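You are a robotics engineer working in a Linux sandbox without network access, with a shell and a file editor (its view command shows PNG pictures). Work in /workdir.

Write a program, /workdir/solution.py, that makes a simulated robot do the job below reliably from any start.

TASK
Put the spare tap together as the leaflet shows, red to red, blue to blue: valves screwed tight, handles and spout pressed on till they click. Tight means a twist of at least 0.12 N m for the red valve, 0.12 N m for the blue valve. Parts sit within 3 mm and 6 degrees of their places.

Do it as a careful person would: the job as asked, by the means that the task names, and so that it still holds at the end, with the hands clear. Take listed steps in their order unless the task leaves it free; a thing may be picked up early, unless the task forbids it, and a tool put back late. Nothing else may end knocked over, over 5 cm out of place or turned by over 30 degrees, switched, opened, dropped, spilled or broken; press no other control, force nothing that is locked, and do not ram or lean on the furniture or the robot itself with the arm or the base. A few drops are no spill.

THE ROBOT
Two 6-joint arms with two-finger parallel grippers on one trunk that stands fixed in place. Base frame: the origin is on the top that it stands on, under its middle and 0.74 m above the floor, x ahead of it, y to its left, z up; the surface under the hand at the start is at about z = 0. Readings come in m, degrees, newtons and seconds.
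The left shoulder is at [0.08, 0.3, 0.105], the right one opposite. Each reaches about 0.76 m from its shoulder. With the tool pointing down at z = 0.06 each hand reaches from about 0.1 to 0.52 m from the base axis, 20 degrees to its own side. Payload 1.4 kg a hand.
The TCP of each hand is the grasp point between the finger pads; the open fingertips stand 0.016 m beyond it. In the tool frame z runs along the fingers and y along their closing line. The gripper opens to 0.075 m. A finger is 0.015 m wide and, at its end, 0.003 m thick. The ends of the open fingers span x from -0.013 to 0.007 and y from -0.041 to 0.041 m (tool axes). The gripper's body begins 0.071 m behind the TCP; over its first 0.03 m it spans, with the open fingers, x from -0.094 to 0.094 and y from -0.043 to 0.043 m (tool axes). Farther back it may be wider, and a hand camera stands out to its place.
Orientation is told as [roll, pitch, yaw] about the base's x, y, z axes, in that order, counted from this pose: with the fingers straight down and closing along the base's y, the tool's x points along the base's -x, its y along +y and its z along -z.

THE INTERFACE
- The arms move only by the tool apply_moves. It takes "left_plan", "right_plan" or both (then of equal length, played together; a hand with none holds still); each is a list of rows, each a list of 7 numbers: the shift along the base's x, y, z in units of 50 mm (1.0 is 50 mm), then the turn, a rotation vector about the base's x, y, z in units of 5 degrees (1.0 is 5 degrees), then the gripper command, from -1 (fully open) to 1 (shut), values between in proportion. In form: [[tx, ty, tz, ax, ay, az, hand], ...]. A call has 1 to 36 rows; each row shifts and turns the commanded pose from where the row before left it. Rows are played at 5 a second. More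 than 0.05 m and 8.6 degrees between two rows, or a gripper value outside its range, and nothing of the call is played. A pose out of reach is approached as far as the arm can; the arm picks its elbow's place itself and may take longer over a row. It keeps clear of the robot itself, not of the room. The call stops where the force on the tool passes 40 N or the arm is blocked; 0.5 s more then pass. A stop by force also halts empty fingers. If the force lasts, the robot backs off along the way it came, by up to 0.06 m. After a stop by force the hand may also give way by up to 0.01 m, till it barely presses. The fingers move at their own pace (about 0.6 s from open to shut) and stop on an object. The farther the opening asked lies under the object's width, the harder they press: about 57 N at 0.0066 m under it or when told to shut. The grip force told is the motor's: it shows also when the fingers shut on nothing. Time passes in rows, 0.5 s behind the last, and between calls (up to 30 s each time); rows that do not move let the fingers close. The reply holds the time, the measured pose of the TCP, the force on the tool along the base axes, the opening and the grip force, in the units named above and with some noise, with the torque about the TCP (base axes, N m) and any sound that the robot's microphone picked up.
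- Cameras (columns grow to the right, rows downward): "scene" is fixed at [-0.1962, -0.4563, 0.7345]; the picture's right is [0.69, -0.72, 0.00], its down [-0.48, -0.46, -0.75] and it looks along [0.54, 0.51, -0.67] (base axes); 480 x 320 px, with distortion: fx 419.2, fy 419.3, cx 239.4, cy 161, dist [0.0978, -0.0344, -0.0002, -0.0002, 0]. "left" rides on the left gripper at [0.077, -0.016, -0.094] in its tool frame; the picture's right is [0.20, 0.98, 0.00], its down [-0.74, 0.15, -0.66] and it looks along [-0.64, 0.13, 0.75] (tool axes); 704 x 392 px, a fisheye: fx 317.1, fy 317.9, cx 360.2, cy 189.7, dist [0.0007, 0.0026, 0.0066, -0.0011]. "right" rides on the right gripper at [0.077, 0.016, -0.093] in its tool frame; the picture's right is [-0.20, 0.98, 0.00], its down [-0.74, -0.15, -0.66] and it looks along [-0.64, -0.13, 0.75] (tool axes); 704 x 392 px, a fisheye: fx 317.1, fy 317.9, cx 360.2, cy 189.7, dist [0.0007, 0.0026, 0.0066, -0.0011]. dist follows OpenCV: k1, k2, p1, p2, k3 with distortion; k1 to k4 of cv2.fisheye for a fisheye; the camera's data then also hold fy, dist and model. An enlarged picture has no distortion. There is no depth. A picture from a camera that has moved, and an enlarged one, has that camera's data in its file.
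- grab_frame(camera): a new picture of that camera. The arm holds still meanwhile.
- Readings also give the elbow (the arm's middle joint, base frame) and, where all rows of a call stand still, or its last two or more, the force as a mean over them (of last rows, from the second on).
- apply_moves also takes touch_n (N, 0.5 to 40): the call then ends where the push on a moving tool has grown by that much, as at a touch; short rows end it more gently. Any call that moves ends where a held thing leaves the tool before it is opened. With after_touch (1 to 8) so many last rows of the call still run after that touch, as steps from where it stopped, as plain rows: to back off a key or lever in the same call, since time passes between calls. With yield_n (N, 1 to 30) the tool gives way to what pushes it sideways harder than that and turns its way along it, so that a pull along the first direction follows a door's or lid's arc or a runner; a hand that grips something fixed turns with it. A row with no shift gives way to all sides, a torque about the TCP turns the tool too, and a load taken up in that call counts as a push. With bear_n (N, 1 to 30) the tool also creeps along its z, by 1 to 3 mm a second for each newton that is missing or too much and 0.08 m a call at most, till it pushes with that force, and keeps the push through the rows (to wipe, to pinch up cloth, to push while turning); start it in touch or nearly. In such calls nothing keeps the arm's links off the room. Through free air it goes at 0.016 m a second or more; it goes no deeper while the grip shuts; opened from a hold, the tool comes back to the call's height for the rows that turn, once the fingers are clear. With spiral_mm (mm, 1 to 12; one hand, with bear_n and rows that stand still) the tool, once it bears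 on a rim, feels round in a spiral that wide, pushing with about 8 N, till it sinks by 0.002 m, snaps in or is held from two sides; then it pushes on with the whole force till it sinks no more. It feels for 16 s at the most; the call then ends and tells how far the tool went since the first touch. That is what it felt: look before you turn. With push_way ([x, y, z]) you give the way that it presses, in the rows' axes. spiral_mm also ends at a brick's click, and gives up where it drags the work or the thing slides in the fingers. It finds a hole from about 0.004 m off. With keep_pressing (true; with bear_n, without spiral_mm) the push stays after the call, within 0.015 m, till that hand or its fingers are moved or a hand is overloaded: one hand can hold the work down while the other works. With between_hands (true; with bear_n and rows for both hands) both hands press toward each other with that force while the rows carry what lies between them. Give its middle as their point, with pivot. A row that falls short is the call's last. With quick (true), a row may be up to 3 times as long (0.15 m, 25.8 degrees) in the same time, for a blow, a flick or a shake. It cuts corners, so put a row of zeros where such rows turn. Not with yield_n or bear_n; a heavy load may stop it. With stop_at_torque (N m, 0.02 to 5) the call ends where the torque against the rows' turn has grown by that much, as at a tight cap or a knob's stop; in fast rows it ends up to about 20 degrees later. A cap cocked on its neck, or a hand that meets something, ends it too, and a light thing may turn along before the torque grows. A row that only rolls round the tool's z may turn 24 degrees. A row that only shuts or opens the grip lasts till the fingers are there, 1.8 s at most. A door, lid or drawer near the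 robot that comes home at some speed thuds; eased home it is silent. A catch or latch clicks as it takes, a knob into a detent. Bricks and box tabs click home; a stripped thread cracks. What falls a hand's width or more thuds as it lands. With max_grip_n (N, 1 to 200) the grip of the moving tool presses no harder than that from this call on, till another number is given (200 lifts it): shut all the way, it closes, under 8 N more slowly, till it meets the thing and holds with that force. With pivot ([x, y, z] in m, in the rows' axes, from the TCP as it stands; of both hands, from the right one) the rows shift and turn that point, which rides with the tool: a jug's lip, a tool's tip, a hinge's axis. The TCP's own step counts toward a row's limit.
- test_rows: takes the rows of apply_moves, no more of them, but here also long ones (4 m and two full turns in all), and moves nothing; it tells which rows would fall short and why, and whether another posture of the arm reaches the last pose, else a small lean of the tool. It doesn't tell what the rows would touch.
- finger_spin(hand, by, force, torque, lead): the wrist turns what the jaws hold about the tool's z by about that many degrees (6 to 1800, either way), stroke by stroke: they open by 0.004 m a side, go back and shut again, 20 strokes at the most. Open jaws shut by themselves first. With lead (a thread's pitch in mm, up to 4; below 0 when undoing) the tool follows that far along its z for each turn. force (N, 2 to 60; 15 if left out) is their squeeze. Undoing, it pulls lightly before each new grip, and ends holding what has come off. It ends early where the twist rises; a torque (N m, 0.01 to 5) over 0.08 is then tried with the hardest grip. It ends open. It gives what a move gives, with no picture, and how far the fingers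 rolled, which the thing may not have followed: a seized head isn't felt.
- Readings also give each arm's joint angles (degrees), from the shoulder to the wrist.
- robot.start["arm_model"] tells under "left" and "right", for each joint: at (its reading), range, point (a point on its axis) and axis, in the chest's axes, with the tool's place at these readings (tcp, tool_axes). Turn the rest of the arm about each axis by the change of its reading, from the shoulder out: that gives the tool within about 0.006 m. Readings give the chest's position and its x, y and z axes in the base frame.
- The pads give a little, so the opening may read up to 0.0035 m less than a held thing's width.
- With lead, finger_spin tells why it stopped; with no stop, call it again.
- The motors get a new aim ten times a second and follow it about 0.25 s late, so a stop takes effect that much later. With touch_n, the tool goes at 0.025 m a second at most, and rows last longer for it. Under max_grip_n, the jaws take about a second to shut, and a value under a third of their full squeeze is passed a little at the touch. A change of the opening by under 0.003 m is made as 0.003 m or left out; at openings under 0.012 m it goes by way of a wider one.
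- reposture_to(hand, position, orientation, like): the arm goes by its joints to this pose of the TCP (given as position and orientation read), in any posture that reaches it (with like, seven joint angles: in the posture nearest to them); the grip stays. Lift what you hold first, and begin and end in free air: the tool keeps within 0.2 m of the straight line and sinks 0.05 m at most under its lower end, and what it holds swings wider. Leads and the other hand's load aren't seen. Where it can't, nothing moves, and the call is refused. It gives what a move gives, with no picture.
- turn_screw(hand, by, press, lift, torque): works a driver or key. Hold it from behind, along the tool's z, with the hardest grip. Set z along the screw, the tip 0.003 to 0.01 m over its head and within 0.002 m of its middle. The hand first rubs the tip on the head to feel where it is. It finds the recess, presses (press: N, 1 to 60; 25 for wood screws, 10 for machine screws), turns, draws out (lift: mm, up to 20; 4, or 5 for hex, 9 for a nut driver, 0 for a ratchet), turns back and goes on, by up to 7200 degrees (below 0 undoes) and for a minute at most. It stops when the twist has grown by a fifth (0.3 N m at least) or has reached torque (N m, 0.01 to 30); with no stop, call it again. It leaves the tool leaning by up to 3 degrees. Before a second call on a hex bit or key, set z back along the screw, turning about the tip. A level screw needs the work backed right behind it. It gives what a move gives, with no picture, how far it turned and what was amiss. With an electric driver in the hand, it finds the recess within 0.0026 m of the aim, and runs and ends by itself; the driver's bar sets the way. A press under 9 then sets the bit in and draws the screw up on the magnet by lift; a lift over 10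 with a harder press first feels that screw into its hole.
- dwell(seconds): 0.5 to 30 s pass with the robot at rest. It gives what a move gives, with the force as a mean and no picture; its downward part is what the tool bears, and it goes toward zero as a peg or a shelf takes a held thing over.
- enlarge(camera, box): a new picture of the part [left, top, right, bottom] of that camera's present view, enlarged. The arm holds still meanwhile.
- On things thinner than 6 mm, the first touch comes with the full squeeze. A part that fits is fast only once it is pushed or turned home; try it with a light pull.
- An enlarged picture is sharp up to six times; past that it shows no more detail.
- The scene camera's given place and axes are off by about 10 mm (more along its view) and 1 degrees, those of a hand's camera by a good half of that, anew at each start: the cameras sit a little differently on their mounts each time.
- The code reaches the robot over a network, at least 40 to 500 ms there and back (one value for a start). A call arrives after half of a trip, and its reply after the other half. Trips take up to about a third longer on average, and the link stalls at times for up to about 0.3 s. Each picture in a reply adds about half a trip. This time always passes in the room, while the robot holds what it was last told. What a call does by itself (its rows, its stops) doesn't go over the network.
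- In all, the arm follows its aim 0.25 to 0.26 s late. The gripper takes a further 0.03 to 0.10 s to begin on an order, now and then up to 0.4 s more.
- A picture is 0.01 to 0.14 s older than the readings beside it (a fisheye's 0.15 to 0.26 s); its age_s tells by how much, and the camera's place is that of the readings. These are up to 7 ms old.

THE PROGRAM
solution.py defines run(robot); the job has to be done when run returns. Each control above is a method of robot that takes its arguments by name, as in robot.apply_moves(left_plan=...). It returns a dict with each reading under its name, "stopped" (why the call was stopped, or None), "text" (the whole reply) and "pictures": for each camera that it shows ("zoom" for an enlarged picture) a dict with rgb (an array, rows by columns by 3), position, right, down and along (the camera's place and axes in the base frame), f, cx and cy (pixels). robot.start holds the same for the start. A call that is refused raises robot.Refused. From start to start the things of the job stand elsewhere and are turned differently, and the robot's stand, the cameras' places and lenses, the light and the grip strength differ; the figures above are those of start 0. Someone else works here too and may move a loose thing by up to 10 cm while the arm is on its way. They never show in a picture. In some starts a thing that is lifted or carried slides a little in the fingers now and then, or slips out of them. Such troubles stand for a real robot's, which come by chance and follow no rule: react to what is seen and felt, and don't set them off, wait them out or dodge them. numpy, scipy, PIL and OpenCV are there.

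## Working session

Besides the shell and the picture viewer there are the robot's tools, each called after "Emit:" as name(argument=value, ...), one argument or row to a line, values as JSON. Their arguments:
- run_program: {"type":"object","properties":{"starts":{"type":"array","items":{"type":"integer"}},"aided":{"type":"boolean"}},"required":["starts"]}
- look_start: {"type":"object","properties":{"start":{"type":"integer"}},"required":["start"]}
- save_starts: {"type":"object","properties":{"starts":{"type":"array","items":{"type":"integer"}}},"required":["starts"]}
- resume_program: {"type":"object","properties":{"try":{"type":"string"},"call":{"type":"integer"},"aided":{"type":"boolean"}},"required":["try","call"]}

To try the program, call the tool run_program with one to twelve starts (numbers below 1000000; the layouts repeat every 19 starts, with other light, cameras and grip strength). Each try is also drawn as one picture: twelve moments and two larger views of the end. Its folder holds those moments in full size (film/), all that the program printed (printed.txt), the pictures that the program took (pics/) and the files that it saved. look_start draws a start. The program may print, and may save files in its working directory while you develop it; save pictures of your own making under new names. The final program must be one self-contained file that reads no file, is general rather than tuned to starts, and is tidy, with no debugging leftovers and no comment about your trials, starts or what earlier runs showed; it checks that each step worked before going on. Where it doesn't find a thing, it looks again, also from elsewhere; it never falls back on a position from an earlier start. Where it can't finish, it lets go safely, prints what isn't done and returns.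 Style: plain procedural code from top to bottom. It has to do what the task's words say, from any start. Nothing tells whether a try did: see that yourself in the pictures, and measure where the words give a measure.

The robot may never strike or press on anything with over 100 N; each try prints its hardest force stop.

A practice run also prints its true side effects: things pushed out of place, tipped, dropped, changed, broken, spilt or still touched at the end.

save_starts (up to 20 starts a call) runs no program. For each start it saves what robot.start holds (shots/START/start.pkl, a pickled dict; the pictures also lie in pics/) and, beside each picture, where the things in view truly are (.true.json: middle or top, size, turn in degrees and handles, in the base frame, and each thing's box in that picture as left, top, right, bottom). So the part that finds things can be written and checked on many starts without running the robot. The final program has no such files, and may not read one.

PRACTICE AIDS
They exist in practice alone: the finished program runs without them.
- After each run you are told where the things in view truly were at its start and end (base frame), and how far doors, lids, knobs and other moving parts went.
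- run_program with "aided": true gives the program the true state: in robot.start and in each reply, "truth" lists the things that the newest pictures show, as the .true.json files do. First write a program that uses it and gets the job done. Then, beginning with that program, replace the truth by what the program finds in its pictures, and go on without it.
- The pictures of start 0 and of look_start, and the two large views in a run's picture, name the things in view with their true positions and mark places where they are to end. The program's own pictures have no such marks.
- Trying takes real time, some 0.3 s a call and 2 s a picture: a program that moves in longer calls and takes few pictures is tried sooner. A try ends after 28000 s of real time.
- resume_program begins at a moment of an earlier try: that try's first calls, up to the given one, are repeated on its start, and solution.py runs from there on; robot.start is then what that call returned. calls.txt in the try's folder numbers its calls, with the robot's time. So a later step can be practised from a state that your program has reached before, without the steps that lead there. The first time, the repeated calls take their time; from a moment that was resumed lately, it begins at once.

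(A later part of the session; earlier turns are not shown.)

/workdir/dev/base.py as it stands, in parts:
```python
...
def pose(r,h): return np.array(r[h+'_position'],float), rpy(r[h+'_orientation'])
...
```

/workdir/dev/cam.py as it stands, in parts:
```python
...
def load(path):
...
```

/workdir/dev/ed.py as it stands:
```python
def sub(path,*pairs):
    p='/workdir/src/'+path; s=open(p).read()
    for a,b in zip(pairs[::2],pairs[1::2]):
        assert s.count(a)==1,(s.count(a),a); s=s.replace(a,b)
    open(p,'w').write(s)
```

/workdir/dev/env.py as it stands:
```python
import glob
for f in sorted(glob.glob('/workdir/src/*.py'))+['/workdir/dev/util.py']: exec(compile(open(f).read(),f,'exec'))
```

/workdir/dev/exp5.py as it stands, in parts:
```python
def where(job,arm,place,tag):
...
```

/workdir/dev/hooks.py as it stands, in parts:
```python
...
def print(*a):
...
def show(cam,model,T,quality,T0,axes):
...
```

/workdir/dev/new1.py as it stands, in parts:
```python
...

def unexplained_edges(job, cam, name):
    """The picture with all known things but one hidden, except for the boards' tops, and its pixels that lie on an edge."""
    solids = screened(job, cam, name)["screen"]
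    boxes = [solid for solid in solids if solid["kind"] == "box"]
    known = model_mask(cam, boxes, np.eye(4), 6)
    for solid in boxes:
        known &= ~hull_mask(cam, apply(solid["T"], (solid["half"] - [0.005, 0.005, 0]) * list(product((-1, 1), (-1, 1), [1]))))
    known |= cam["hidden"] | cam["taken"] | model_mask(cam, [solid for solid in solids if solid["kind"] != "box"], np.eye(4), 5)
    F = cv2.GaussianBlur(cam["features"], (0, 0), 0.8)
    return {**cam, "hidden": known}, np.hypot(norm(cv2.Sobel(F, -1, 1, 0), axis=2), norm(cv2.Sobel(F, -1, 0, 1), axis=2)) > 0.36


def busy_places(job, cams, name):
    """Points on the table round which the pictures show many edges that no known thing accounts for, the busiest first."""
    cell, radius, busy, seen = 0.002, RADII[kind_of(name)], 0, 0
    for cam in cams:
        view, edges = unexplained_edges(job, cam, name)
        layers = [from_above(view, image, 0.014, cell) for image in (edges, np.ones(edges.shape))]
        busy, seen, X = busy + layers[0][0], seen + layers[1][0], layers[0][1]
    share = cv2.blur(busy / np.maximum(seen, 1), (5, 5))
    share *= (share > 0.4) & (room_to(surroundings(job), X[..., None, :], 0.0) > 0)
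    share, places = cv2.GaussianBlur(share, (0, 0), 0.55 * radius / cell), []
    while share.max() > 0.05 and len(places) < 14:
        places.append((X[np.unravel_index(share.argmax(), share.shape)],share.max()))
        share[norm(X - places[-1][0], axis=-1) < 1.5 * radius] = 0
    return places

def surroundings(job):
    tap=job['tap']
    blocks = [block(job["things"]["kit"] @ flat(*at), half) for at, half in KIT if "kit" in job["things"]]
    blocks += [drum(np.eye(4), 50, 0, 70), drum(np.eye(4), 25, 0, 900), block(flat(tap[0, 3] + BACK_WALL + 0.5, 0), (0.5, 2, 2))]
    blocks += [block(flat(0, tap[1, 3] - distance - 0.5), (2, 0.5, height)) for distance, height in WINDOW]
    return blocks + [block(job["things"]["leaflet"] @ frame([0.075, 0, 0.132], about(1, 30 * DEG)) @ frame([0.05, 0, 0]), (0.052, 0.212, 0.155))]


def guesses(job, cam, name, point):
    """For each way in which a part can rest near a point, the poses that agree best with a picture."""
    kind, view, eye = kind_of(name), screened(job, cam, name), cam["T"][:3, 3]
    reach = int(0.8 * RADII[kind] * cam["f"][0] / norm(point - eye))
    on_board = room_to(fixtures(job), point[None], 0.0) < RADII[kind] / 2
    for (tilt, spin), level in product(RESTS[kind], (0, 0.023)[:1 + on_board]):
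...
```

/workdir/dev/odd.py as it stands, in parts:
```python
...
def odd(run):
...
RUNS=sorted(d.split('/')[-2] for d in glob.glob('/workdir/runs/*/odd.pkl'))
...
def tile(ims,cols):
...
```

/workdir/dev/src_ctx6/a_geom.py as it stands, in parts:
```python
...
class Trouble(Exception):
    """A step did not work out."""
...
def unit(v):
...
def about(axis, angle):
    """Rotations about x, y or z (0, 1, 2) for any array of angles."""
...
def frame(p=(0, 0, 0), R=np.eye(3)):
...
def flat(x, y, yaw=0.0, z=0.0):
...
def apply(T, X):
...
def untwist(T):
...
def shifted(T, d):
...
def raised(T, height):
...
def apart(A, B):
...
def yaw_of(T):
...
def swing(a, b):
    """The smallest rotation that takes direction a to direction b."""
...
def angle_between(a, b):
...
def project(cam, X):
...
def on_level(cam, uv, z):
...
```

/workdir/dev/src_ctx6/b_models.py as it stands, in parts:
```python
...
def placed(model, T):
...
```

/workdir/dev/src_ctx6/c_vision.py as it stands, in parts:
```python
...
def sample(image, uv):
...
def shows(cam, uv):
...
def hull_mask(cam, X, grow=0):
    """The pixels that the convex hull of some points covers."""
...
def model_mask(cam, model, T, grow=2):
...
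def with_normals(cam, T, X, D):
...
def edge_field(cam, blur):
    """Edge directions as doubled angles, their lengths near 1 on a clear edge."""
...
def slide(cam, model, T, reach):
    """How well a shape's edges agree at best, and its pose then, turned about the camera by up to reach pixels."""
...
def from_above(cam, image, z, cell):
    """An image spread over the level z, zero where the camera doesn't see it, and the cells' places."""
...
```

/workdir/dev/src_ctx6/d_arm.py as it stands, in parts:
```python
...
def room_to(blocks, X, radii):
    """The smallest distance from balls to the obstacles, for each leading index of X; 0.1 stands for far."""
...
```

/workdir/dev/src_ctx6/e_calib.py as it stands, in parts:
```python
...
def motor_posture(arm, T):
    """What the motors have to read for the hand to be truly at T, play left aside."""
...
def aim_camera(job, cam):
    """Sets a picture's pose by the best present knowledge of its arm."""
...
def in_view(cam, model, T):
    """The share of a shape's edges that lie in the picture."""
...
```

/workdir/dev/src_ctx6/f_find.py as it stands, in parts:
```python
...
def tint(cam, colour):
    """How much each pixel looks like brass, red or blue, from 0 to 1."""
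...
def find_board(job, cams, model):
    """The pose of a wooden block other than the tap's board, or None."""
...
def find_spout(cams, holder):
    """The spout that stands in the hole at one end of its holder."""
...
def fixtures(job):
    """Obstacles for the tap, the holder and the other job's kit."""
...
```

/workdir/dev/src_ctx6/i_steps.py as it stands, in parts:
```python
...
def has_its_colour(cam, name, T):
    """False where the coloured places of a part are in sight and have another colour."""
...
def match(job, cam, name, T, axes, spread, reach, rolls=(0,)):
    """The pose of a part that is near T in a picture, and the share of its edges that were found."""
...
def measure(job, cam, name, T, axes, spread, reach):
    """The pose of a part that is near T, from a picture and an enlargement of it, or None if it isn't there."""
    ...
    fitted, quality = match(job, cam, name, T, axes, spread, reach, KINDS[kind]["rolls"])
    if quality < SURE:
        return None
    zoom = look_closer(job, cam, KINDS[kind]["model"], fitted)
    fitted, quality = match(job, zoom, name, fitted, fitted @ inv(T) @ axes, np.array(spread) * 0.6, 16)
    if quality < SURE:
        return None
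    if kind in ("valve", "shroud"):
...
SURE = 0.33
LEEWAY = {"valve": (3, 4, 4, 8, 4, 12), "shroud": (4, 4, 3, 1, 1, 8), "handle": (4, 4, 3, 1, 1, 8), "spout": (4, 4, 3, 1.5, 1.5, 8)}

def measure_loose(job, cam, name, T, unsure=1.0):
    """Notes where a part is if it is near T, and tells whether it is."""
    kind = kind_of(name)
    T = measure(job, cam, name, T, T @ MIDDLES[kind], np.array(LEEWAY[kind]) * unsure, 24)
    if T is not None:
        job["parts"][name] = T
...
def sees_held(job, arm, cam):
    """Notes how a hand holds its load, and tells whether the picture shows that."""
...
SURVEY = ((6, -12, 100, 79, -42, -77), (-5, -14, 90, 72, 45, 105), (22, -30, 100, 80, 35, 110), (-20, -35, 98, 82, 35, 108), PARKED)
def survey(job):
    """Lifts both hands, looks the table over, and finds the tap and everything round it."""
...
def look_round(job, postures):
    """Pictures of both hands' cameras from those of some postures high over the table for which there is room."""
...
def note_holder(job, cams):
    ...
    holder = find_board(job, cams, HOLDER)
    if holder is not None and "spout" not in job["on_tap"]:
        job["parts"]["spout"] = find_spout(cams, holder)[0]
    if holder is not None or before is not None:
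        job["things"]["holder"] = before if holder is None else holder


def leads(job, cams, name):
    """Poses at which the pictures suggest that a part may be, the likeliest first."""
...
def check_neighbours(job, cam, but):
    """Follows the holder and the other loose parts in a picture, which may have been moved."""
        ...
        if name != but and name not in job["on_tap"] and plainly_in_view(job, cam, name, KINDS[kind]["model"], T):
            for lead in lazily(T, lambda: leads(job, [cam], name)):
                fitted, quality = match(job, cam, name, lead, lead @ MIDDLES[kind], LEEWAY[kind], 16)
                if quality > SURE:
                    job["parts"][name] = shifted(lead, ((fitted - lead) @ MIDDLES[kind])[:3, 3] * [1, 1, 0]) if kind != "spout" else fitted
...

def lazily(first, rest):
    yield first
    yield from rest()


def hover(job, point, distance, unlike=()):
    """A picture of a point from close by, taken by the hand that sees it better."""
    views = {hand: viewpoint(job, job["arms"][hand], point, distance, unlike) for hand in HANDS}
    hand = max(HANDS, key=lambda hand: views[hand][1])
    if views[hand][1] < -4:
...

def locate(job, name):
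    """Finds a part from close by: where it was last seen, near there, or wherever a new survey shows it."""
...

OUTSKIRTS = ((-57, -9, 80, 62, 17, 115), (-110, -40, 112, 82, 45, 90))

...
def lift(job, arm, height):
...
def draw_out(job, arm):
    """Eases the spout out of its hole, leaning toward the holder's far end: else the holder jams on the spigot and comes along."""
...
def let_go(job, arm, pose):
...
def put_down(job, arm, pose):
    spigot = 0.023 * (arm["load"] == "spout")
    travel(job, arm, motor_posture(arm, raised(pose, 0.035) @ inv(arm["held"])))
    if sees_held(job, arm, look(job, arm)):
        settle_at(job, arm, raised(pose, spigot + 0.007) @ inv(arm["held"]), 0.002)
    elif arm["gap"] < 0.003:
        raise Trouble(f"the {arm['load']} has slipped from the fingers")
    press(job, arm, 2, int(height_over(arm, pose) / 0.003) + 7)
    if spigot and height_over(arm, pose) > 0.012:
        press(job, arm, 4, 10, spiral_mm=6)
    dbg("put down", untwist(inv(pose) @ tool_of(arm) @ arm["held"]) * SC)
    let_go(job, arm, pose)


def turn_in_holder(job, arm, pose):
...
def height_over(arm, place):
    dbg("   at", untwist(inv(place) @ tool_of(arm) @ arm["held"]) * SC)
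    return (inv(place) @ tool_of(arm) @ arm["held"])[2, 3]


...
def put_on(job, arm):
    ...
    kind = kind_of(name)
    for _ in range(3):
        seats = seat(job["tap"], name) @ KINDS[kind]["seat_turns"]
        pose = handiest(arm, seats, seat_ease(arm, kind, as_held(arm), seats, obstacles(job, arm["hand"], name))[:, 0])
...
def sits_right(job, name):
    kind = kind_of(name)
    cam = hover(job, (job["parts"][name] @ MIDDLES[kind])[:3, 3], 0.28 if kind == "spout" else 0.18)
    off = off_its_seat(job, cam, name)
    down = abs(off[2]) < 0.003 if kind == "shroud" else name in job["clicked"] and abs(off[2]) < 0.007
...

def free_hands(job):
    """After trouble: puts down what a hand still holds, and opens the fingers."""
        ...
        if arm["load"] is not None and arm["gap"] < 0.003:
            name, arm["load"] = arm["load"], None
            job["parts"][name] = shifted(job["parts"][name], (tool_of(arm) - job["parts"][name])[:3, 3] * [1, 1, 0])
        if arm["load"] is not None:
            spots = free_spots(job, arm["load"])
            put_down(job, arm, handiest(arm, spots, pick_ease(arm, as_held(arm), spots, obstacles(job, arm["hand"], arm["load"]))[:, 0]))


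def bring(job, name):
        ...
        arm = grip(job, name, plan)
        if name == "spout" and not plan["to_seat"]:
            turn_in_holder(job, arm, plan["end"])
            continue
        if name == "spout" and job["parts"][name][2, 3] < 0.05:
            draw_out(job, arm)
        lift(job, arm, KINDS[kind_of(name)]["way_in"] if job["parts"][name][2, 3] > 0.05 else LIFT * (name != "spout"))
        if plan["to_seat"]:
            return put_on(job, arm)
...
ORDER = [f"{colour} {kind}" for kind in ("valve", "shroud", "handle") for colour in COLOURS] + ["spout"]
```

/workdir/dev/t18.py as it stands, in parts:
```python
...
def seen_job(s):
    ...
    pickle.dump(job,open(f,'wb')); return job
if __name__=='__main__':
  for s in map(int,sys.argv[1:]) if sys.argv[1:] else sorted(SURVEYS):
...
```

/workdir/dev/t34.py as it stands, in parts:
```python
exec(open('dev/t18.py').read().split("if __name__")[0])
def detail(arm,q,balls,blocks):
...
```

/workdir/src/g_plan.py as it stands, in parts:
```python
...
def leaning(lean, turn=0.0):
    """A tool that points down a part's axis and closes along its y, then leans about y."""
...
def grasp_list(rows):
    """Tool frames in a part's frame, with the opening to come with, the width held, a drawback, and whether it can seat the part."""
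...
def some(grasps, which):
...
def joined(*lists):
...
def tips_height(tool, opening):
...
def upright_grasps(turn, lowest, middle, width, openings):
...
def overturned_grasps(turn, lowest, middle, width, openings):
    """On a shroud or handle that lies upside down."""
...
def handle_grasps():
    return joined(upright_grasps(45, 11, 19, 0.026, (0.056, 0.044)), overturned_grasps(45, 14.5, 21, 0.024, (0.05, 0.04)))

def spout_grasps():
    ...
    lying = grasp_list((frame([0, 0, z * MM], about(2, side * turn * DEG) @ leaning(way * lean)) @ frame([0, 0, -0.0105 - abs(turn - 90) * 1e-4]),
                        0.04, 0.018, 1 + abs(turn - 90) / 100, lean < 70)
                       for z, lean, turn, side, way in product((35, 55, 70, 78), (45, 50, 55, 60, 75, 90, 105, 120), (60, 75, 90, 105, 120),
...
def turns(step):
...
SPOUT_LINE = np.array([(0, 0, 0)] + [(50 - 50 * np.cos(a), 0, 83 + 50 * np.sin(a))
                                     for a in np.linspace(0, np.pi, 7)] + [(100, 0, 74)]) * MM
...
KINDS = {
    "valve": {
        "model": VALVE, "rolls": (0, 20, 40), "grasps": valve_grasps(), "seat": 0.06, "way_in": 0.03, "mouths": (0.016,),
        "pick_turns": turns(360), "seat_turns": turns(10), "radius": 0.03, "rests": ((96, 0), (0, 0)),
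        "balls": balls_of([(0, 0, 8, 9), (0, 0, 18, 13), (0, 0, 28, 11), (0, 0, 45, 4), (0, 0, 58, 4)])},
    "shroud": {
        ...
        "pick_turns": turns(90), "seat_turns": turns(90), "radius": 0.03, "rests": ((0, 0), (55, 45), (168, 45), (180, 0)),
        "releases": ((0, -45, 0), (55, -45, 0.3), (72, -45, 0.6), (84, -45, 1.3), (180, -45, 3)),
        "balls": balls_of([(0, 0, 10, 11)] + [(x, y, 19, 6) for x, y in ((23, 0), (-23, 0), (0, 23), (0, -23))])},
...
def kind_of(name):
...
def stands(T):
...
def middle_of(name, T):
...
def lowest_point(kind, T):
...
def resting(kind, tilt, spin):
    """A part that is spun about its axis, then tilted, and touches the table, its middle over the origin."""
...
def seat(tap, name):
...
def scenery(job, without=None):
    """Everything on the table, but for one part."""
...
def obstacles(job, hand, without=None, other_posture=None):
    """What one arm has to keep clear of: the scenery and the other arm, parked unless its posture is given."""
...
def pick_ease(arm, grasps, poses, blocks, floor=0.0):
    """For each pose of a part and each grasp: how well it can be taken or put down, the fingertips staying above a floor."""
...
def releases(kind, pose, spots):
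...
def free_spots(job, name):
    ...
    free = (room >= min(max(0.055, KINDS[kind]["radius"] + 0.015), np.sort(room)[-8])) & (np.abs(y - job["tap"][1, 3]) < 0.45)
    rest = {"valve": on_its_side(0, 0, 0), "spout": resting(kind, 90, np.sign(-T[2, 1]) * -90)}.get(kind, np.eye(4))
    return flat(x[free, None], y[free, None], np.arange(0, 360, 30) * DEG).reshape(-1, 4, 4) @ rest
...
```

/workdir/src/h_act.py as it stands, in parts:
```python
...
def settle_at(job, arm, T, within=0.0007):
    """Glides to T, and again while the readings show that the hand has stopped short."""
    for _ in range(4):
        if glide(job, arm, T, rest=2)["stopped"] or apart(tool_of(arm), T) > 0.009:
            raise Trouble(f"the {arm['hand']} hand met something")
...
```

```bash
cd /workdir && python3 - <<'E'
exec(open('dev/ed.py').read())
sub('g_plan.py','"spout": resting(kind, 90, np.sign(-T[2, 1]) * -90)}','"spout": resting("spout", 90, 90 * np.sign(T[2, 1]))}')
s=open('src/i_steps.py').read()
a=s.index('def locate(job, name):'); b=s.index('OUTSKIRTS = (')
s=s[:a]+'''def unexplained_edges(job, cam, name):
    """The picture with all known things but one part hidden, except for the boards' tops, and its pixels that lie on an edge."""
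    solids = screened(job, cam, name)["screen"]
    boxes = [solid for solid in solids if solid["kind"] == "box"]
    known = model_mask(cam, boxes, np.eye(4), 6)
    for solid in boxes:
        known &= ~hull_mask(cam, apply(solid["T"], (solid["half"] - [0.005, 0.005, 0]) * list(product((-1, 1), (-1, 1), [1]))))
    known |= cam["hidden"] | cam["taken"] | model_mask(cam, [solid for solid in solids if solid["kind"] != "box"], np.eye(4), 5)
    F = cv2.GaussianBlur(cam["features"], (0, 0), 0.8)
    return {**cam, "hidden": known}, np.hypot(norm(cv2.Sobel(F, -1, 1, 0), axis=2), norm(cv2.Sobel(F, -1, 0, 1), axis=2)) > 0.36


def busy_places(job, cams, name):
    """Points on the table round which the pictures show many edges that no known thing accounts for, the busiest first."""
    cell, radius, busy, seen = 0.002, KINDS[kind_of(name)]["radius"], 0, 0
    for cam in cams:
        view, edges = unexplained_edges(job, cam, name)
        (on_edge, X), (in_picture, _) = (from_above(view, image, 0.014, cell) for image in (edges, np.ones(edges.shape)))
        busy, seen = busy + on_edge, seen + in_picture
    share = cv2.blur(busy / np.maximum(seen, 1), (5, 5))
    share, places = cv2.GaussianBlur(share * (share > 0.4), (0, 0), 0.55 * radius / cell), []
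    while share.max() > 0.04:
        places.append(X[np.unravel_index(share.argmax(), share.shape)])
        share[norm(X - places[-1], axis=-1) < 1.5 * radius] = 0
    blocks = scenery(job, name)
    return [p for p in places if room_to(blocks, p[None] + 0.02 * UP, 0.0) > 0]


def resting_guesses(job, cam, name, point):
    """For each way in which a small part can rest near a point, the poses that agree best with a picture."""
    kind, view = kind_of(name), screened(job, cam, name)
    radius = KINDS[kind]["radius"]
    reach = int(0.8 * radius * cam["f"][0] / norm(point - cam["T"][:3, 3]))
    levels = (0, 0.023) if room_to(fixtures(job), point[None], 0.0) < radius / 2 else (0,)
    for (tilt, spin), level in product(KINDS[kind]["rests"], levels):
        rest, tried = raised(resting(kind, tilt, spin), level), []
        height = middle_of(name, rest)[2]
        for yaw in np.arange(0, 360, 10) * DEG:
            T = flat(*on_level(cam, project(cam, point), height)[:2], yaw) @ rest
            score, slid = slide(view, KINDS[kind]["model"], T, reach)
            tried.append((score, shifted(T, on_level(cam, project(cam, middle_of(name, slid)), height) - middle_of(name, T))))
        yield from (T for _, T in sorted(tried, key=lambda pair: -pair[0])[:3])


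def spout_guesses(cams, point):
    """A fallen spout may lean on things anyhow: breeds poses whose middle line runs along bundles of edges and ends in brass."""
    line = np.vstack([np.linspace([0, 0, -0.018], [0, 0, 0.07], 9), SPOUT_LINE[1:]]) - MIDDLES["spout"][:3, 3]
    ways, spigot, count = unit(np.gradient(line, axis=0)), np.where(np.arange(len(line)) < 2, 1, -1), 12000
    fields = [cv2.GaussianBlur(np.dstack([edge_field(cam, 1.0), tint(cam, "brass")]), (0, 0), 4) for cam in cams]
    for tilt, spin in KINDS["spout"]["rests"]:
        R = about(2, CHANCE.random(count) * 2 * np.pi) @ resting("spout", tilt, spin)[:3, :3]
        middles = np.tile(point, (count, 1))
        for spread in (1, 0.5, 0.35, 0.25, 0.17, 0.12, 0.08):
            R = rot(CHANCE.normal(size=(count, 3)) * 22 * DEG * spread) @ R
            middles = middles + CHANCE.normal(size=(count, 3)) * 0.035 * spread
            low = apply(frame(middles, R), line)[..., 2].min(1) - 0.01
            middles[:, 2] += np.clip(low, -0.004, 0.03 * (spread < 1)) - low
            score, T = 0, frame(middles, R)
            for cam, field in zip(cams, fields):
                uv, n = with_normals(cam, T, line, ways)
                xx, xy, brass = np.moveaxis(sample(field, uv), -1, 0)
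                agreement = xx * (n[..., 0] ** 2 - n[..., 1] ** 2) + xy * 2 * n[..., 0] * n[..., 1] + brass * spigot
                score += np.where(shows(cam, uv), agreement, 0.15).mean(1)
            best = np.argsort(-score)[:int(300 * spread)]
            R, middles = np.resize(R[best], R.shape), np.resize(middles[best], middles.shape)
        yield from T[best[:4]] @ inv(MIDDLES["spout"])


def likeliest(job, cams, zooms, name, guesses):
    """Fits a part to pictures from each of these poses; gives the best fit's quality and pose."""
    kind, found = kind_of(name), []
    views, zooms = ([screened(job, cam, name) for cam in some_cams] for some_cams in (cams, zooms))
    for T in guesses:
        axes, tilt = frame(middle_of(name, T)), (8 if kind == "spout" else 3) * DEG
        model = placed(KINDS[kind]["model"], inv(axes) @ T)
        fitted = fit(views, model, axes, [0.006] * 3 + [tilt, tilt, 8 * DEG], (7, 5, 3.5, 2.5))[0]
        quality = np.mean([fit([zoom], model, fitted, [0.002] * 3 + [DEG] * 3, (7, 5, 3.5, 2.5, 1.5))[1] for zoom in zooms])
        found.append((quality, spun_as(kind, fitted @ inv(axes) @ T, T)))
    quality, T = max(found, key=lambda pair: pair[0])
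    show(zooms[0], KINDS[kind]["model"], T, quality, T, T)
    dbg("likeliest", name, np.round(sorted(q for q, _ in found)[::-1][:12], 2), middle_of(name, T) / MM, T[2, :3])
    return quality * all(has_its_colour(cam, name, T) for cam in cams), T


def recognise(job, cam, name, point, hunches):
    """Notes the pose of a part that lies anyhow near a point, from this picture and one from another side, and tells whether it is there."""
    kind = kind_of(name)
    round_about = [box((0, 0, 0), [0.9 * KINDS[kind]["radius"] / MM] * 3)], frame(point)
    zoom = look_closer(job, cam, *round_about)
    second = hover(job, name, point, [cam["T"][:3, 3]])
    cams, zooms = [aim_camera(job, cam), second], [aim_camera(job, zoom), look_closer(job, second, *round_about)]
    guesses = spout_guesses(cams, point) if kind == "spout" else (T for cam in cams for T in resting_guesses(job, cam, name, point))
    quality, T = likeliest(job, cams, zooms, name, hunches + list(guesses))
    if quality > 0.38:
        job["parts"][name] = raised(T, max(-lowest_point(kind, T), 0) - lowest_point(kind, T) * (0 < lowest_point(kind, T) < 0.008))
        job["fallen"].discard(name)
        check_neighbours(job, second, name)
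    return quality > 0.38


def found_near(job, name, point, places):
    """Looks for a part round a point, and tells whether it is found; adds other likely places in view to the list."""
    cam = hover(job, name, point)
    near = 0.04 + KINDS[kind_of(name)]["radius"]
    hunches = [job["parts"][name]] if name in job["parts"] else []
    for T in chain_of(hunches, lambda: leads(job, [cam], name)):
        if norm(middle_of(name, T) - point) > near:
            places.append(middle_of(name, T))
        elif name not in job["fallen"] and measure_loose(job, cam, name, T, 1.5):
            check_neighbours(job, cam, name)
            return True
        elif not any(T is hunch for hunch in hunches):
            hunches = hunches + [T]
    hunches = [T for T in hunches if norm(middle_of(name, T) - point) < near]
    busy = busy_places(job, [cam], name)[:4]
    busy = sorted(busy + [middle_of(name, T) for T in hunches[1:] if not busy], key=lambda p: norm(p - point))
    if point[2] > 0.06 and hunches and recognise(job, cam, name, point, hunches):
        return True
    places += busy
    return False


def locate(job, name):
    pass


'''+s[b:]
open('src/i_steps.py','w').write(s)
E
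```

```text
(no output)
```

```bash
cd /workdir && python3 - <<'E'
exec(open('dev/ed.py').read())
s=open('src/i_steps.py').read()
a=s.index('def found_near(job, name, point, places):'); b=s.index('OUTSKIRTS = (')
s=s[:a]+'''def found_near(job, cam, name, point):
    """Notes where a part is if it is near a point, as it was last seen or in any other way, and tells whether it is."""
    near, hunches = 0.04 + KINDS[kind_of(name)]["radius"], []
    for T in last_seen_or_leads(job, cam, name):
        if norm(middle_of(name, T) - point) < near:
            if name not in job["fallen"] and measure_loose(job, cam, name, T, 1.5):
                check_neighbours(job, cam, name)
                return True
            hunches.append(T)
    centres = [middle_of(name, T) for T in hunches if T[2, 3] > 0.05] + busy_places(job, [cam], name)
    centres = sorted(centres, key=lambda p: norm(p - point))[:1] + [middle_of(name, T) for T in hunches[1:]]
    centres = [p for p in centres if norm(p - point) < near]
    return bool(centres) and recognise(job, cam, name, centres[0], hunches)


def locate(job, name):
    """Finds a part from close by: where it was last seen, near there, or wherever a new survey shows something."""
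    def likely_places(cams, count):
        for p in [middle_of(name, T) for T in leads(job, cams, name)] + busy_places(job, cams, name)[:count]:
            if all(norm((p - other)[:2]) > 0.025 for other in searched + places):
                places.append(p)

    places = [middle_of(name, job["parts"][name])] if name in job["parts"] else []
    searched, rounds = [], [SURVEY, OUTSKIRTS]
    while len(searched) < 14:
        while rounds and not places:
            likely_places(look_round(job, rounds.pop(0)), 5)
        if not places:
            break
        searched.append(places.pop(0))
        try:
            cam = hover(job, name, searched[-1])
            if found_near(job, cam, name, searched[-1]):
                return
            likely_places([cam], 2 * (len(searched) < 3))
        except Trouble as trouble:
            print(f"{name}: {trouble}")
    raise Trouble(f"the {name} is nowhere to be seen")


'''+s[b:]
open('src/i_steps.py','w').write(s)
sub('i_steps.py','''            for lead in lazily(T, lambda: leads(job, [cam], name)):
                fitted, quality = match(job, cam, name, lead, lead @ MIDDLES[kind], LEEWAY[kind], 16)
''','''            for lead in last_seen_or_leads(job, cam, name):
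                fitted, quality = match(job, cam, name, lead, measuring_axes(name, lead), LEEWAY[kind], 16)
''','''def lazily(first, rest):
    yield first
    yield from rest()


def hover(job, point, distance, unlike=()):
    """A picture of a point from close by, taken by the hand that sees it better."""
    views = {hand: viewpoint(job, job["arms"][hand], point, distance, unlike) for hand in HANDS}
''','''def last_seen_or_leads(job, cam, name):
    if name in job["parts"]:
        yield job["parts"][name]
    yield from leads(job, [cam], name)


def hover(job, name, point, unlike=()):
    """A picture of a part at a point from close by, taken by the hand that sees it better."""
    distance = 0.28 if name == "spout" else 0.2 - 0.02 * (point[2] > 0.06)
    views = {hand: viewpoint(job, job["arms"][hand], point, distance, unlike) for hand in HANDS}
''','''    cam = hover(job, (job["parts"][name] @ MIDDLES[kind])[:3, 3], 0.28 if kind == "spout" else 0.18)
''','''    cam = hover(job, name, middle_of(name, job["parts"][name]))
''','''    if quality < SURE:
        return None
    if kind in ("valve", "shroud"):
        return frame(fitted[:3, 3], swing(T[:3, 2], fitted[:3, 2]) @ T[:3, :3])
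    return fitted
''','''    return spun_as(kind, fitted, T) if quality > SURE else None


def spun_as(kind, fitted, T):
    """A fitted pose; that of a round part is spun about its axis as T is."""
    return frame(fitted[:3, 3], swing(T[:3, 2], fitted[:3, 2]) @ T[:3, :3]) if kind in ("valve", "shroud") else fitted
''','''def measure_loose(job, cam, name, T, unsure=1.0):
    """Notes where a part is if it is near T, and tells whether it is."""
    kind = kind_of(name)
    T = measure(job, cam, name, T, T @ MIDDLES[kind], np.array(LEEWAY[kind]) * unsure, 24)
''','''def measuring_axes(name, T):
    return T @ MIDDLES["valve"] if kind_of(name) == "valve" else frame(middle_of(name, T))


def measure_loose(job, cam, name, T, unsure=1.0):
    """Notes where a part is if it is near T, and tells whether it is."""
    T = measure(job, cam, name, T, measuring_axes(name, T), np.array(LEEWAY[kind_of(name)]) * unsure, 24)
''','''    if holder is not None and "spout" not in job["on_tap"]:
        job["parts"]["spout"] = find_spout(cams, holder)[0]
''','''    if holder is not None and "spout" not in job["on_tap"]:
        spout, quality = find_spout(cams, holder)
        if quality > 0.4 or "spout" not in job["parts"]:
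            job["parts"]["spout"] = spout
''','''        job["parts"][name] = raised(T, max(-lowest_point(kind, T), 0) - lowest_point(kind, T) * (0 < lowest_point(kind, T) < 0.008))
''','''        job["parts"][name] = raised(T, -lowest_point(kind, T)) if lowest_point(kind, T) < 0.003 else T
''','''    spigot = 0.023 * (arm["load"] == "spout")
    travel(job, arm, motor_posture(arm, raised(pose, 0.035) @ inv(arm["held"])))
    if sees_held(job, arm, look(job, arm)):
        settle_at(job, arm, raised(pose, spigot + 0.007) @ inv(arm["held"]), 0.002)
    elif arm["gap"] < 0.003:
        raise Trouble(f"the {arm['load']} has slipped from the fingers")
    press(job, arm, 2, int(height_over(arm, pose) / 0.003) + 7)
    if spigot and height_over(arm, pose) > 0.012:
        press(job, arm, 4, 10, spiral_mm=6)
    dbg("put down", untwist(inv(pose) @ tool_of(arm) @ arm["held"]) * SC)
    let_go(job, arm, pose)
''','''    """Sets the held part down, or lets it go just over the table where it is to tip onto its feet."""
    name = arm["load"]
    spigot = 0.023 * (name == "spout" and stands(pose))
    tips = "releases" in KINDS[kind_of(name)] and (not stands(pose) or pose[2, 3] > 0.005)
    travel(job, arm, motor_posture(arm, raised(pose, 0.035) @ inv(arm["held"])))
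    seen = sees_held(job, arm, look(job, arm))
    if arm["gap"] < 0.003:
        raise Trouble(f"the {name} has slipped from the fingers")
    if seen or tips:
        settle_at(job, arm, raised(pose, 0.002 if tips else spigot + 0.007) @ inv(arm["held"]), 0.002)
    if tips:
        job["fallen"].add(name)
    else:
        press(job, arm, 2, int(height_over(arm, pose) / 0.003) + 7)
    if spigot and height_over(arm, pose) > 0.012:
        press(job, arm, 4, 10, spiral_mm=6)
    dbg("put down", untwist(inv(pose) @ tool_of(arm) @ arm["held"]) * SC)
    let_go(job, arm, pose)
''','''    return (inv(place) @ tool_of(arm) @ arm["held"])[2, 3]
''','''    return (tool_of(arm) @ arm["held"] - place)[2, 3]
''','''            name, arm["load"] = arm["load"], None
            job["parts"][name] = shifted(job["parts"][name], (tool_of(arm) - job["parts"][name])[:3, 3] * [1, 1, 0])
        if arm["load"] is not None:
            spots = free_spots(job, arm["load"])
            put_down(job, arm, handiest(arm, spots, pick_ease(arm, as_held(arm), spots, obstacles(job, arm["hand"], arm["load"]))[:, 0]))
''','''            note_slip(job, arm)
        if arm["load"] is not None:
            name = arm["load"]
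            spots, costs = releases(kind_of(name), job["parts"][name], free_spots(job, name))
            score = pick_ease(arm, as_held(arm), spots, obstacles(job, arm["hand"], name), -0.006)[:, 0]
            put_down(job, arm, handiest(arm, spots, score - np.minimum(costs, 2.5)))
''','''def free_hands(job):''','''def note_slip(job, arm):
    """A part that has left the fingers is looked for under the hand: on its seat, or on the table."""
    name, arm["load"] = arm["load"], None
    T, place = tool_of(arm) @ arm["held"], seat(job["tap"], name)
    if norm((T - place)[:2, 3]) < 0.02:
        job["parts"][name] = flat(*place[:2, 3], yaw_of(T), place[2, 3] + 0.005)
    else:
        job["parts"][name] = shifted(job["parts"][name], (T - job["parts"][name])[:3, 3] * [1, 1, 0])
    job["fallen"].add(name)


def free_hands(job):''','''        locate(job, name)
        plan = plan_transfer(job, name)
''','''        locate(job, name)
        T, kind = job["parts"][name], kind_of(name)
        if kind == "valve" and stands(T) and apart(T, seat(job["tap"], name)) < 0.012:
            return job["on_tap"].add(name)
        plan = plan_transfer(job, name)
''','''        if name == "spout" and not plan["to_seat"]:
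            turn_in_holder(job, arm, plan["end"])
            continue
        if name == "spout" and job["parts"][name][2, 3] < 0.05:
            draw_out(job, arm)
        lift(job, arm, KINDS[kind_of(name)]["way_in"] if job["parts"][name][2, 3] > 0.05 else LIFT * (name != "spout"))
''','''        if name == "spout" and stands(T) and not plan["to_seat"]:
            turn_in_holder(job, arm, plan["end"])
            continue
        if name == "spout" and stands(T) and T[2, 3] < 0.05:
            draw_out(job, arm)
            lift(job, arm, 0.0)
        else:
            lift(job, arm, KINDS[kind]["way_in"] if stands(T) and T[2, 3] > 0.05 else LIFT)
''','''    for _ in range(3):
        locate(job, name)''','''    for _ in range(4):
        locate(job, name)''')
E
cat > dev/t39.py <<'E'
exec(open('dev/odd.py').read())
for r in RUNS:
    job,cams,near,truth=odd(r); h=job['things'].pop('holder'); H=find_board(job,cams,HOLDER); print(r,round(find_spout(cams,H)[1],2),[round(find_spout([c],H)[1],2) for c in cams if in_view(c,HOLDER,H)>.4])
for s in (0,1,2,4,5,6,7,8,9,10,11,12,13,14,15,16,17,18):
    job,cams,tr=survey(s); j=pickle.load(open(f'v/seen{s}.pkl','rb')); H=j['things']['holder']
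    print(s,round(find_spout(cams,H)[1],2),[round(find_spout([c],H)[1],2) for c in cams if in_view(c,HOLDER,H)>.4])
E
python3 dev/t39.py
```

```text
026_start12 0.29 [0.33, 0.38, 0.4, 0.4, 0.46, 0.29, 0.34]
026_start15 0.35 [0.46, 0.3, 0.52, 0.33, 0.38, 0.39]
026_start16 0.28 [0.45, 0.26, 0.35, 0.56, 0.26, 0.32, 0.29]
026_start18 0.36 [0.27, 0.4, 0.35]
0 0.67 [0.72, 0.67, 0.7, 0.69, 0.62, 0.74]
1 0.66 [0.72, 0.72, 0.7, 0.39]
2 0.71 [0.72, 0.46, 0.54, 0.72, 0.75, 0.67, 0.76, 0.3]
4 0.68 [0.69, 0.54, 0.61, 0.66, 0.74, 0.64]
5 0.76 [0.74, 0.81, 0.74]
6 0.68 [0.76, 0.76, 0.71, 0.79, 0.31, 0.58]
7 0.71 [0.65, 0.71, 0.69, 0.71]
8 0.68 [0.68, 0.66]
9 0.67 [0.62, 0.75, 0.57, 0.7, 0.65, 0.7, 0.69]
10 0.69 [0.7, 0.44, 0.51, 0.69, 0.7, 0.63, 0.7, 0.44]
11 0.72 [0.79, 0.64, 0.73, 0.67, 0.71, 0.75, 0.67]
12 0.65 [0.7, 0.58, 0.67, 0.64, 0.69, 0.73, 0.66]
13 0.71 [0.71]
14 0.67 [0.68, 0.68, 0.68, 0.65, 0.69, 0.64, 0.52]
15 0.56 [0.83, 0.73, 0.74, 0.67, 0.74, 0.39, 0.64]
16 0.66 [0.81, 0.63, 0.65, 0.63, 0.68, 0.46]
17 0.72 [0.74, 0.4, 0.68, 0.74, 0.64, 0.76, 0.65]
18 0.68 [0.73, 0.66, 0.37]
```

```bash
cd /workdir && python3 - <<'E'
exec(open('dev/ed.py').read())
sub('i_steps.py','''        if quality > 0.4 or "spout" not in job["parts"]:
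''','''        last = job["parts"].get("spout", holder)
        if quality > 0.58 or stands(last) and last[2, 3] < 0.05 and "spout" not in job["fallen"]:
''','''    if quality > 0.38:
''','''    if quality > 0.44:
''','return quality > 0.38','return quality > 0.44')
E
cat > dev/t42.py <<'E'
src=open('dev/t18.py').read(); exec(src[:src.index("if __name__")])
rng=np.random.default_rng(int(sys.argv[2]) if sys.argv[2:] else 0)
def landed(kind,T):
    tilt=angle_between(T[:3,2],UP)/DEG
    if kind=='spout' or kind=='valve': return T
    r=(0 if tilt<45 else 95 if tilt<140 else 180) if kind=='shroud' else (0 if tilt<35 else 55 if tilt<92 else 180)
    z=T[:3,2]; return flat(*middle_of(kind,T)[:2],np.arctan2(z[1],z[0])+rng.normal()*.2)@resting(kind,r,45)
for case in sys.argv[1].split(','):
  kind,tilt,spin=case.split(':'); tilt=int(tilt); spin=int(spin)
  for it in range(6):
    s=int(rng.choice([0,1,2,4,5,6,7,8,9,10,11,12,13,14,15,16,17,18])); job=seen_job(s); job['fallen']=set()
    name='spout' if kind=='spout' else rng.choice(COLOURS)+' '+kind
    for n in ORDER[:ORDER.index(name)]: job['parts'][n]=seat(job['tap'],n)
    p0=middle_of(name,job['parts'][name])
    while True:
        T=flat(*(p0[:2]+rng.normal(size=2)*.05),rng.uniform(0,6.3))@resting(kind,tilt,spin*rng.choice([-1,1]))
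        b=KINDS[kind]['balls']
        if room_to(scenery(job,name),apply(T,b[:,:3]),b[:,3])>.002 and T[0,3]>.05: break
    job['parts'][name]=T; txt=''; t0=time.time()
    for k in range(4):
        try: p=plan_transfer(job,name)
        except Trouble: txt+='FAIL'; break
        G=p['tool']; txt+='%s%+.0f:%.1f'%(p['hand'][0].upper(),np.arccos(-G[2,2])/DEG*np.sign(G[2,0]),p['score'])+(' z%.0f'%(G[2,3]*1e3) if kind=='spout' else '')+('' if p['to_seat'] else ' >(%.0f,%.0f) '%(angle_between(p['end'][:3,2],UP)/DEG,lowest_point(kind,p['end'])*1e3))
        if p['to_seat']: break
        job['parts'][name]=landed(kind,p['end'])
    print(case,s,(middle_of(name,T)[:2]*1e3).round(),txt,'%.0fs'%(time.time()-t0),flush=True)
E
(timeout 550 python3 dev/t42.py shroud:95:0,shroud:180:0,valve:0:0 > v/o1.txt 2>&1 &) ; timeout 550 python3 dev/t42.py spout:90:90,spout:90:90,handle:55:45,handle:180:0; cat v/o1.txt
```

```text
spout:90:90 16 [242. -64.] R-90:0.1 z78 >(90,0) L+45:0.9 z85 10s
spout:90:90 18 [ 172. -119.] L-120:0.5 z73 >(90,0) R-60:0.9 z61 10s
spout:90:90 6 [  59. -154.] R-60:0.7 z61 12s
spout:90:90 7 [ 298. -280.] R-90:0.3 z78 >(90,0) R-60:0.7 z61 22s
spout:90:90 5 [ 180. -204.] L-105:0.5 z67 >(90,0) R-60:0.9 z61 10s
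spout:90:90 16 [ 152. -144.] R-90:0.5 z55 >(90,0) L+45:0.9 z85 11s
spout:90:90 7 [393. -14.] R+90:0.4 z70 >(90,0) L-60:0.6 z61 24s
spout:90:90 11 [ 198. -123.] L-105:0.5 z75 >(90,0) L-60:0.8 z61 14s
spout:90:90 13 [ 145. -363.] R+105:0.4 z32 >(90,0) L-60:0.5 z41 32s
spout:90:90 18 [ 138. -136.] L-105:0.4 z32 >(90,0) L-60:0.6 z61 26s
spout:90:90 0 [ 210. -158.] L+45:0.8 z85 12s
spout:90:90 7 [ 308. -213.] R-90:-0.7 z78 >(90,0) L-60:0.9 z61 13s
handle:55:45 5 [288. 201.] L-20:1.4 0s
handle:55:45 1 [86. 50.] FAIL 4s
handle:55:45 4 [162. 385.] L+20:0.8 0s
handle:55:45 17 [263. 356.] L+40:0.4 6s
handle:55:45 11 [322. 260.] L-20:1.4 0s
handle:55:45 4 [216. 307.] FAIL 6s
handle:180:0 13 [ 366. -122.] R-140:-0.1 >(84,25) FAIL 12s
handle:180:0 11 [253. 351.] L+135:0.1 >(84,25) L-30:1.2 7s
handle:180:0 4 [191. 311.] L-140:-0.3 >(84,25) FAIL 13s
handle:180:0 12 [445. 385.] L-140:-0.1 >(84,25) L+40:-0.1 >(0,0) L-10:1.9 13s
handle:180:0 12 [339. 550.] L-140:-0.1 >(84,25) FAIL 11s
handle:180:0 14 [180. 395.] L-140:-0.1 >(84,25) FAIL 10s
shroud:95:0 16 [249. 467.] L-75:1.1 >(35,0) L+10:1.5 7s
shroud:95:0 15 [167. 489.] L-60:1.3 >(20,0) L+0:1.6 10s
shroud:95:0 13 [117.  70.] L+70:1.1 >(35,0) R+10:1.4 7s
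shroud:95:0 8 [468. -80.] R+50:1.0 >(20,0) R+10:1.5 6s
shroud:95:0 12 [142. 155.] L-75:1.1 >(35,0) L+10:1.5 9s
shroud:95:0 13 [136. 113.] R+70:1.1 >(35,0) R+0:1.6 9s
shroud:180:0 6 [290. 433.] L+135:0.0 >(95,12) L-60:1.3 >(20,0) R+10:1.4 16s
shroud:180:0 10 [470. 317.] L+135:-0.1 >(95,12) L-125:0.2 >(95,0) R-60:1.3 >(20,0) L+10:1.5 20s
shroud:180:0 12 [188. 210.] R+135:0.0 >(95,12) R-65:1.1 >(20,12) L+10:1.5 15s
shroud:180:0 17 [276. 289.] L+145:-0.3 >(95,25) L-90:0.6 >(35,25) L+10:1.5 13s
shroud:180:0 4 [369. 511.] L+135:0.0 >(95,12) R+60:1.1 >(20,12) R-10:1.4 14s
shroud:180:0 10 [470. 304.] L+135:-0.1 >(95,12) L+65:1.1 >(35,0) L+0:1.6 15s
valve:0:0 9 [357.  96.] R-50:1.9 1s
valve:0:0 8 [ 379. -227.] L-45:1.8 1s
valve:0:0 14 [442.  -4.] L-50:1.9 1s
valve:0:0 18 [ 535. -433.] R-50:1.9 0s
valve:0:0 18 [ 463. -367.] R-50:1.9 1s
valve:0:0 7 [ 133. -115.] L-50:1.9 1s
```

```bash
cd /workdir && cat > dev/t39.py <<'E'
src=open('dev/t18.py').read(); exec(src[:src.index("if __name__")])
job=seen_job(4); kind='handle'; G=some(KINDS[kind]['grasps'],KINDS[kind]['grasps']['opening']==.056)
pose=flat(.3,.3,0)@resting(kind,55,45); starts=pose@turns(90); tools=starts[:,None]@G['tool']
print(lowest_point(kind,pose)); print((tips_height(tools,G['opening'])*1e3).round()); print((np.arccos(-tools[...,2,2])/DEG).round())
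for yaw in range(0,360,30):
    pose=flat(.3,.3,yaw*DEG)@resting(kind,55,45); print(yaw,pick_ease(job['arms']['left'],G,pose@turns(90),[]).max(0))
E
python3 dev/t39.py
```

```text
0.0
[[-8. -9. -8. -9. -8. -9. -8. -9. -8. -9. -8.]
 [10. 11. 10. 13. 10. 14. 10. 15. 10. 16.  8.]
 [-8. -9. -8. -9. -8. -9. -8. -9. -8. -9. -8.]
 [13. 12. 14. 12. 15. 13. 17. 13. 19. 13. 22.]]
[[55. 56. 56. 57. 57. 60. 60. 62. 62. 64. 64.]
 [55. 65. 45. 75. 35. 85. 25. 90. 20. 95. 15.]
 [55. 56. 56. 57. 57. 60. 60. 62. 62. 64. 64.]
 [55. 45. 65. 35. 75. 25. 85. 20. 90. 15. 95.]]
0 [-9.   -9.   -9.   -9.   -9.   -9.   -9.    1.86 -9.    2.   -9.  ]
30 [-9.   -9.   -9.   -9.   -9.    1.72 -9.    2.   -9.    2.   -9.  ]
60 [-9.   -9.   -9.    1.77 -9.    2.   -9.    2.   -9.    2.   -9.  ]
90 [-9.   -1.07 -9.    2.   -9.    2.    1.98  2.    2.    2.    2.  ]
120 [-9.   -1.07  2.    2.    2.    2.    2.    2.    2.    2.    2.  ]
150 [-9.   -9.    1.77 -9.    2.   -9.    2.   -9.    2.   -9.    2.  ]
180 [-9.   -9.   -9.   -9.   -9.   -9.    0.64 -9.    2.   -9.    2.  ]
210 [-9.   -9.    1.78 -9.    2.   -9.    2.   -9.    2.   -9.    2.  ]
240 [-9.   -1.07  2.    2.    2.    2.    2.    2.    2.    2.    2.  ]
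270 [-9.   -1.07 -9.    2.    1.75  2.    2.    2.    2.    2.    2.  ]
300 [-9.   -9.   -9.    1.77 -9.    2.   -9.    2.   -9.    2.   -9.  ]
330 [-9.   -9.   -9.   -9.   -9.    1.73 -9.    2.   -9.    2.   -9.  ]
```

```bash
cd /workdir && python3 - <<'E'
exec(open('dev/ed.py').read())
sub('g_plan.py','''    return joined(upright_grasps(45, 11, 19, 0.026, (0.056, 0.044)), overturned_grasps(''','''    on_knobs = grasp_list((flat(0, 0, 45 * DEG) @ frame([side * 0.016, 0, 0.0174], leaning(side * lean)) @ frame([0.002, 0, -0.005]),
                           0.064, 0.045, 0.4, False) for lean in range(30, 111, 10) for side in (-1, 1))
    return joined(upright_grasps(45, 11, 19, 0.026, (0.056, 0.044)), on_knobs, overturned_grasps(''',
'"releases": ((0, -45, 0), (55, -45, 0.3), (72, -45, 0.6), (84, -45, 1.3), (180, -45, 3))','"releases": ((0, -45, 0), (18, -45, 0.15), (55, -45, 0.8), (72, -45, 1.0), (84, -45, 1.5), (180, -45, 3))',
'0.04, 0.018, 1 + abs(turn - 90) / 100, lean < 70)','0.04, 0.018, 1 + abs(turn - 90) / 100, lean < 70 and way > 0)')
E
(timeout 550 python3 dev/t42.py handle:55:45,handle:180:0,handle:180:0 > v/o1.txt 2>&1 &) ; timeout 550 python3 dev/t42.py spout:90:90,spout:90:90,spout:70:70; cat v/o1.txt
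```

```text
spout:90:90 16 [242. -64.] R-90:0.1 z78 >(90,0) L+45:0.9 z85 10s
spout:90:90 18 [ 172. -119.] L-120:0.5 z73 >(90,0) L-120:0.5 z65 >(90,0) L-120:0.5 z65 >(90,0) L-120:0.5 z65 >(90,0)  42s
spout:90:90 6 [  59. -154.] FAIL 10s
spout:90:90 7 [ 298. -280.] R-90:0.3 z78 >(90,0) R+120:0.5 z73 >(90,0) R+120:0.5 z73 >(90,0) R+120:0.5 z73 >(90,0)  44s
spout:90:90 5 [ 180. -204.] L-105:0.5 z67 >(90,0) L-120:0.5 z65 >(90,0) L-120:0.5 z65 >(90,0) L-120:0.5 z65 >(90,0)  41s
spout:90:90 16 [ 152. -144.] R-90:0.5 z55 >(90,0) L+45:0.9 z85 11s
spout:90:90 7 [393. -14.] FAIL 11s
spout:90:90 11 [ 198. -123.] L+90:0.5 z35 >(90,0) L+45:0.7 z85 23s
spout:90:90 13 [ 145. -363.] FAIL 17s
spout:90:90 18 [ 138. -136.] FAIL 11s
spout:90:90 0 [ 210. -158.] L+45:0.8 z85 10s
spout:90:90 7 [ 308. -213.] FAIL 11s
spout:70:70 5 [ 151. -287.] L-120:0.5 z30 >(90,0) L-120:0.5 z65 >(90,0) L-120:0.5 z65 >(90,0) L-120:0.5 z65 >(90,0)  40s
spout:70:70 2 [240.  65.] L+30:0.5 z55 8s
spout:70:70 9 [ 167. -136.] R-75:0.5 z73 >(90,0) L+45:0.5 z86 15s
spout:70:70 18 [ 139. -223.] R+75:0.4 z38 >(90,0) R-75:0.5 z58 >(90,0) R-75:0.5 z58 >(90,0) R-75:0.5 z58 >(90,0)  44s
spout:70:70 7 [ 232. -201.] R-90:0.4 z55 >(90,0) R+120:0.5 z73 >(90,0) R+120:0.5 z73 >(90,0) R+120:0.5 z73 >(90,0)  43s
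spout:70:70 7 [382. -37.] L+90:0.2 z55 >(90,0) L+50:0.5 z62 >(90,0) L+50:0.5 z62 >(90,0) L+50:0.5 z62 >(90,0)  45s
handle:55:45 16 [228. 370.] L-30:1.2 0s
handle:55:45 15 [ 98. 109.] L+20:1.5 0s
handle:55:45 1 [271. 335.] L+10:1.7 0s
handle:55:45 0 [280. 287.] L+10:1.8 0s
handle:55:45 14 [385. 209.] L+20:1.5 0s
handle:55:45 12 [358. 383.] L+20:1.2 >(0,0) L-10:1.8 8s
handle:180:0 7 [512. 314.] L+135:-0.2 >(84,25) L-70:0.7 >(18,12) L-10:1.9 13s
handle:180:0 7 [411. -21.] L+135:-0.1 >(84,25) L-50:1.0 >(18,-0) R-10:1.9 14s
handle:180:0 0 [379. 287.] L+135:-0.2 >(84,25) L-20:1.6 6s
handle:180:0 16 [255. 359.] L+135:-0.1 >(84,25) L-50:1.0 >(18,-0) L-10:1.9 14s
handle:180:0 11 [336. 305.] L+135:-0.1 >(84,25) L-30:1.2 7s
handle:180:0 6 [413. 154.] L+135:-0.1 >(84,25) L-70:0.7 >(18,12) R-10:1.7 13s
handle:180:0 8 [ 87. 202.] R+135:-0.2 >(84,25) R-20:1.4 6s
handle:180:0 18 [209.  24.] L+135:-0.1 >(84,25) L+40:1.0 >(18,0) R-10:1.9 16s
handle:180:0 14 [226. 429.] L-140:-0.2 >(84,25) L-50:1.0 >(18,-0) R-20:1.6 12s
handle:180:0 17 [345. 157.] R+135:-0.1 >(84,25) L+40:1.0 >(18,0) L-10:1.9 14s
handle:180:0 7 [364. -88.] FAIL 6s
Traceback (most recent call last):
  File "/workdir/dev/t42.py", line 14, in <module>
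    p0=middle_of(name,job['parts'][name])
                      ~~~~~~~~~~~~^^^^^^
KeyError: 'blue handle'
```

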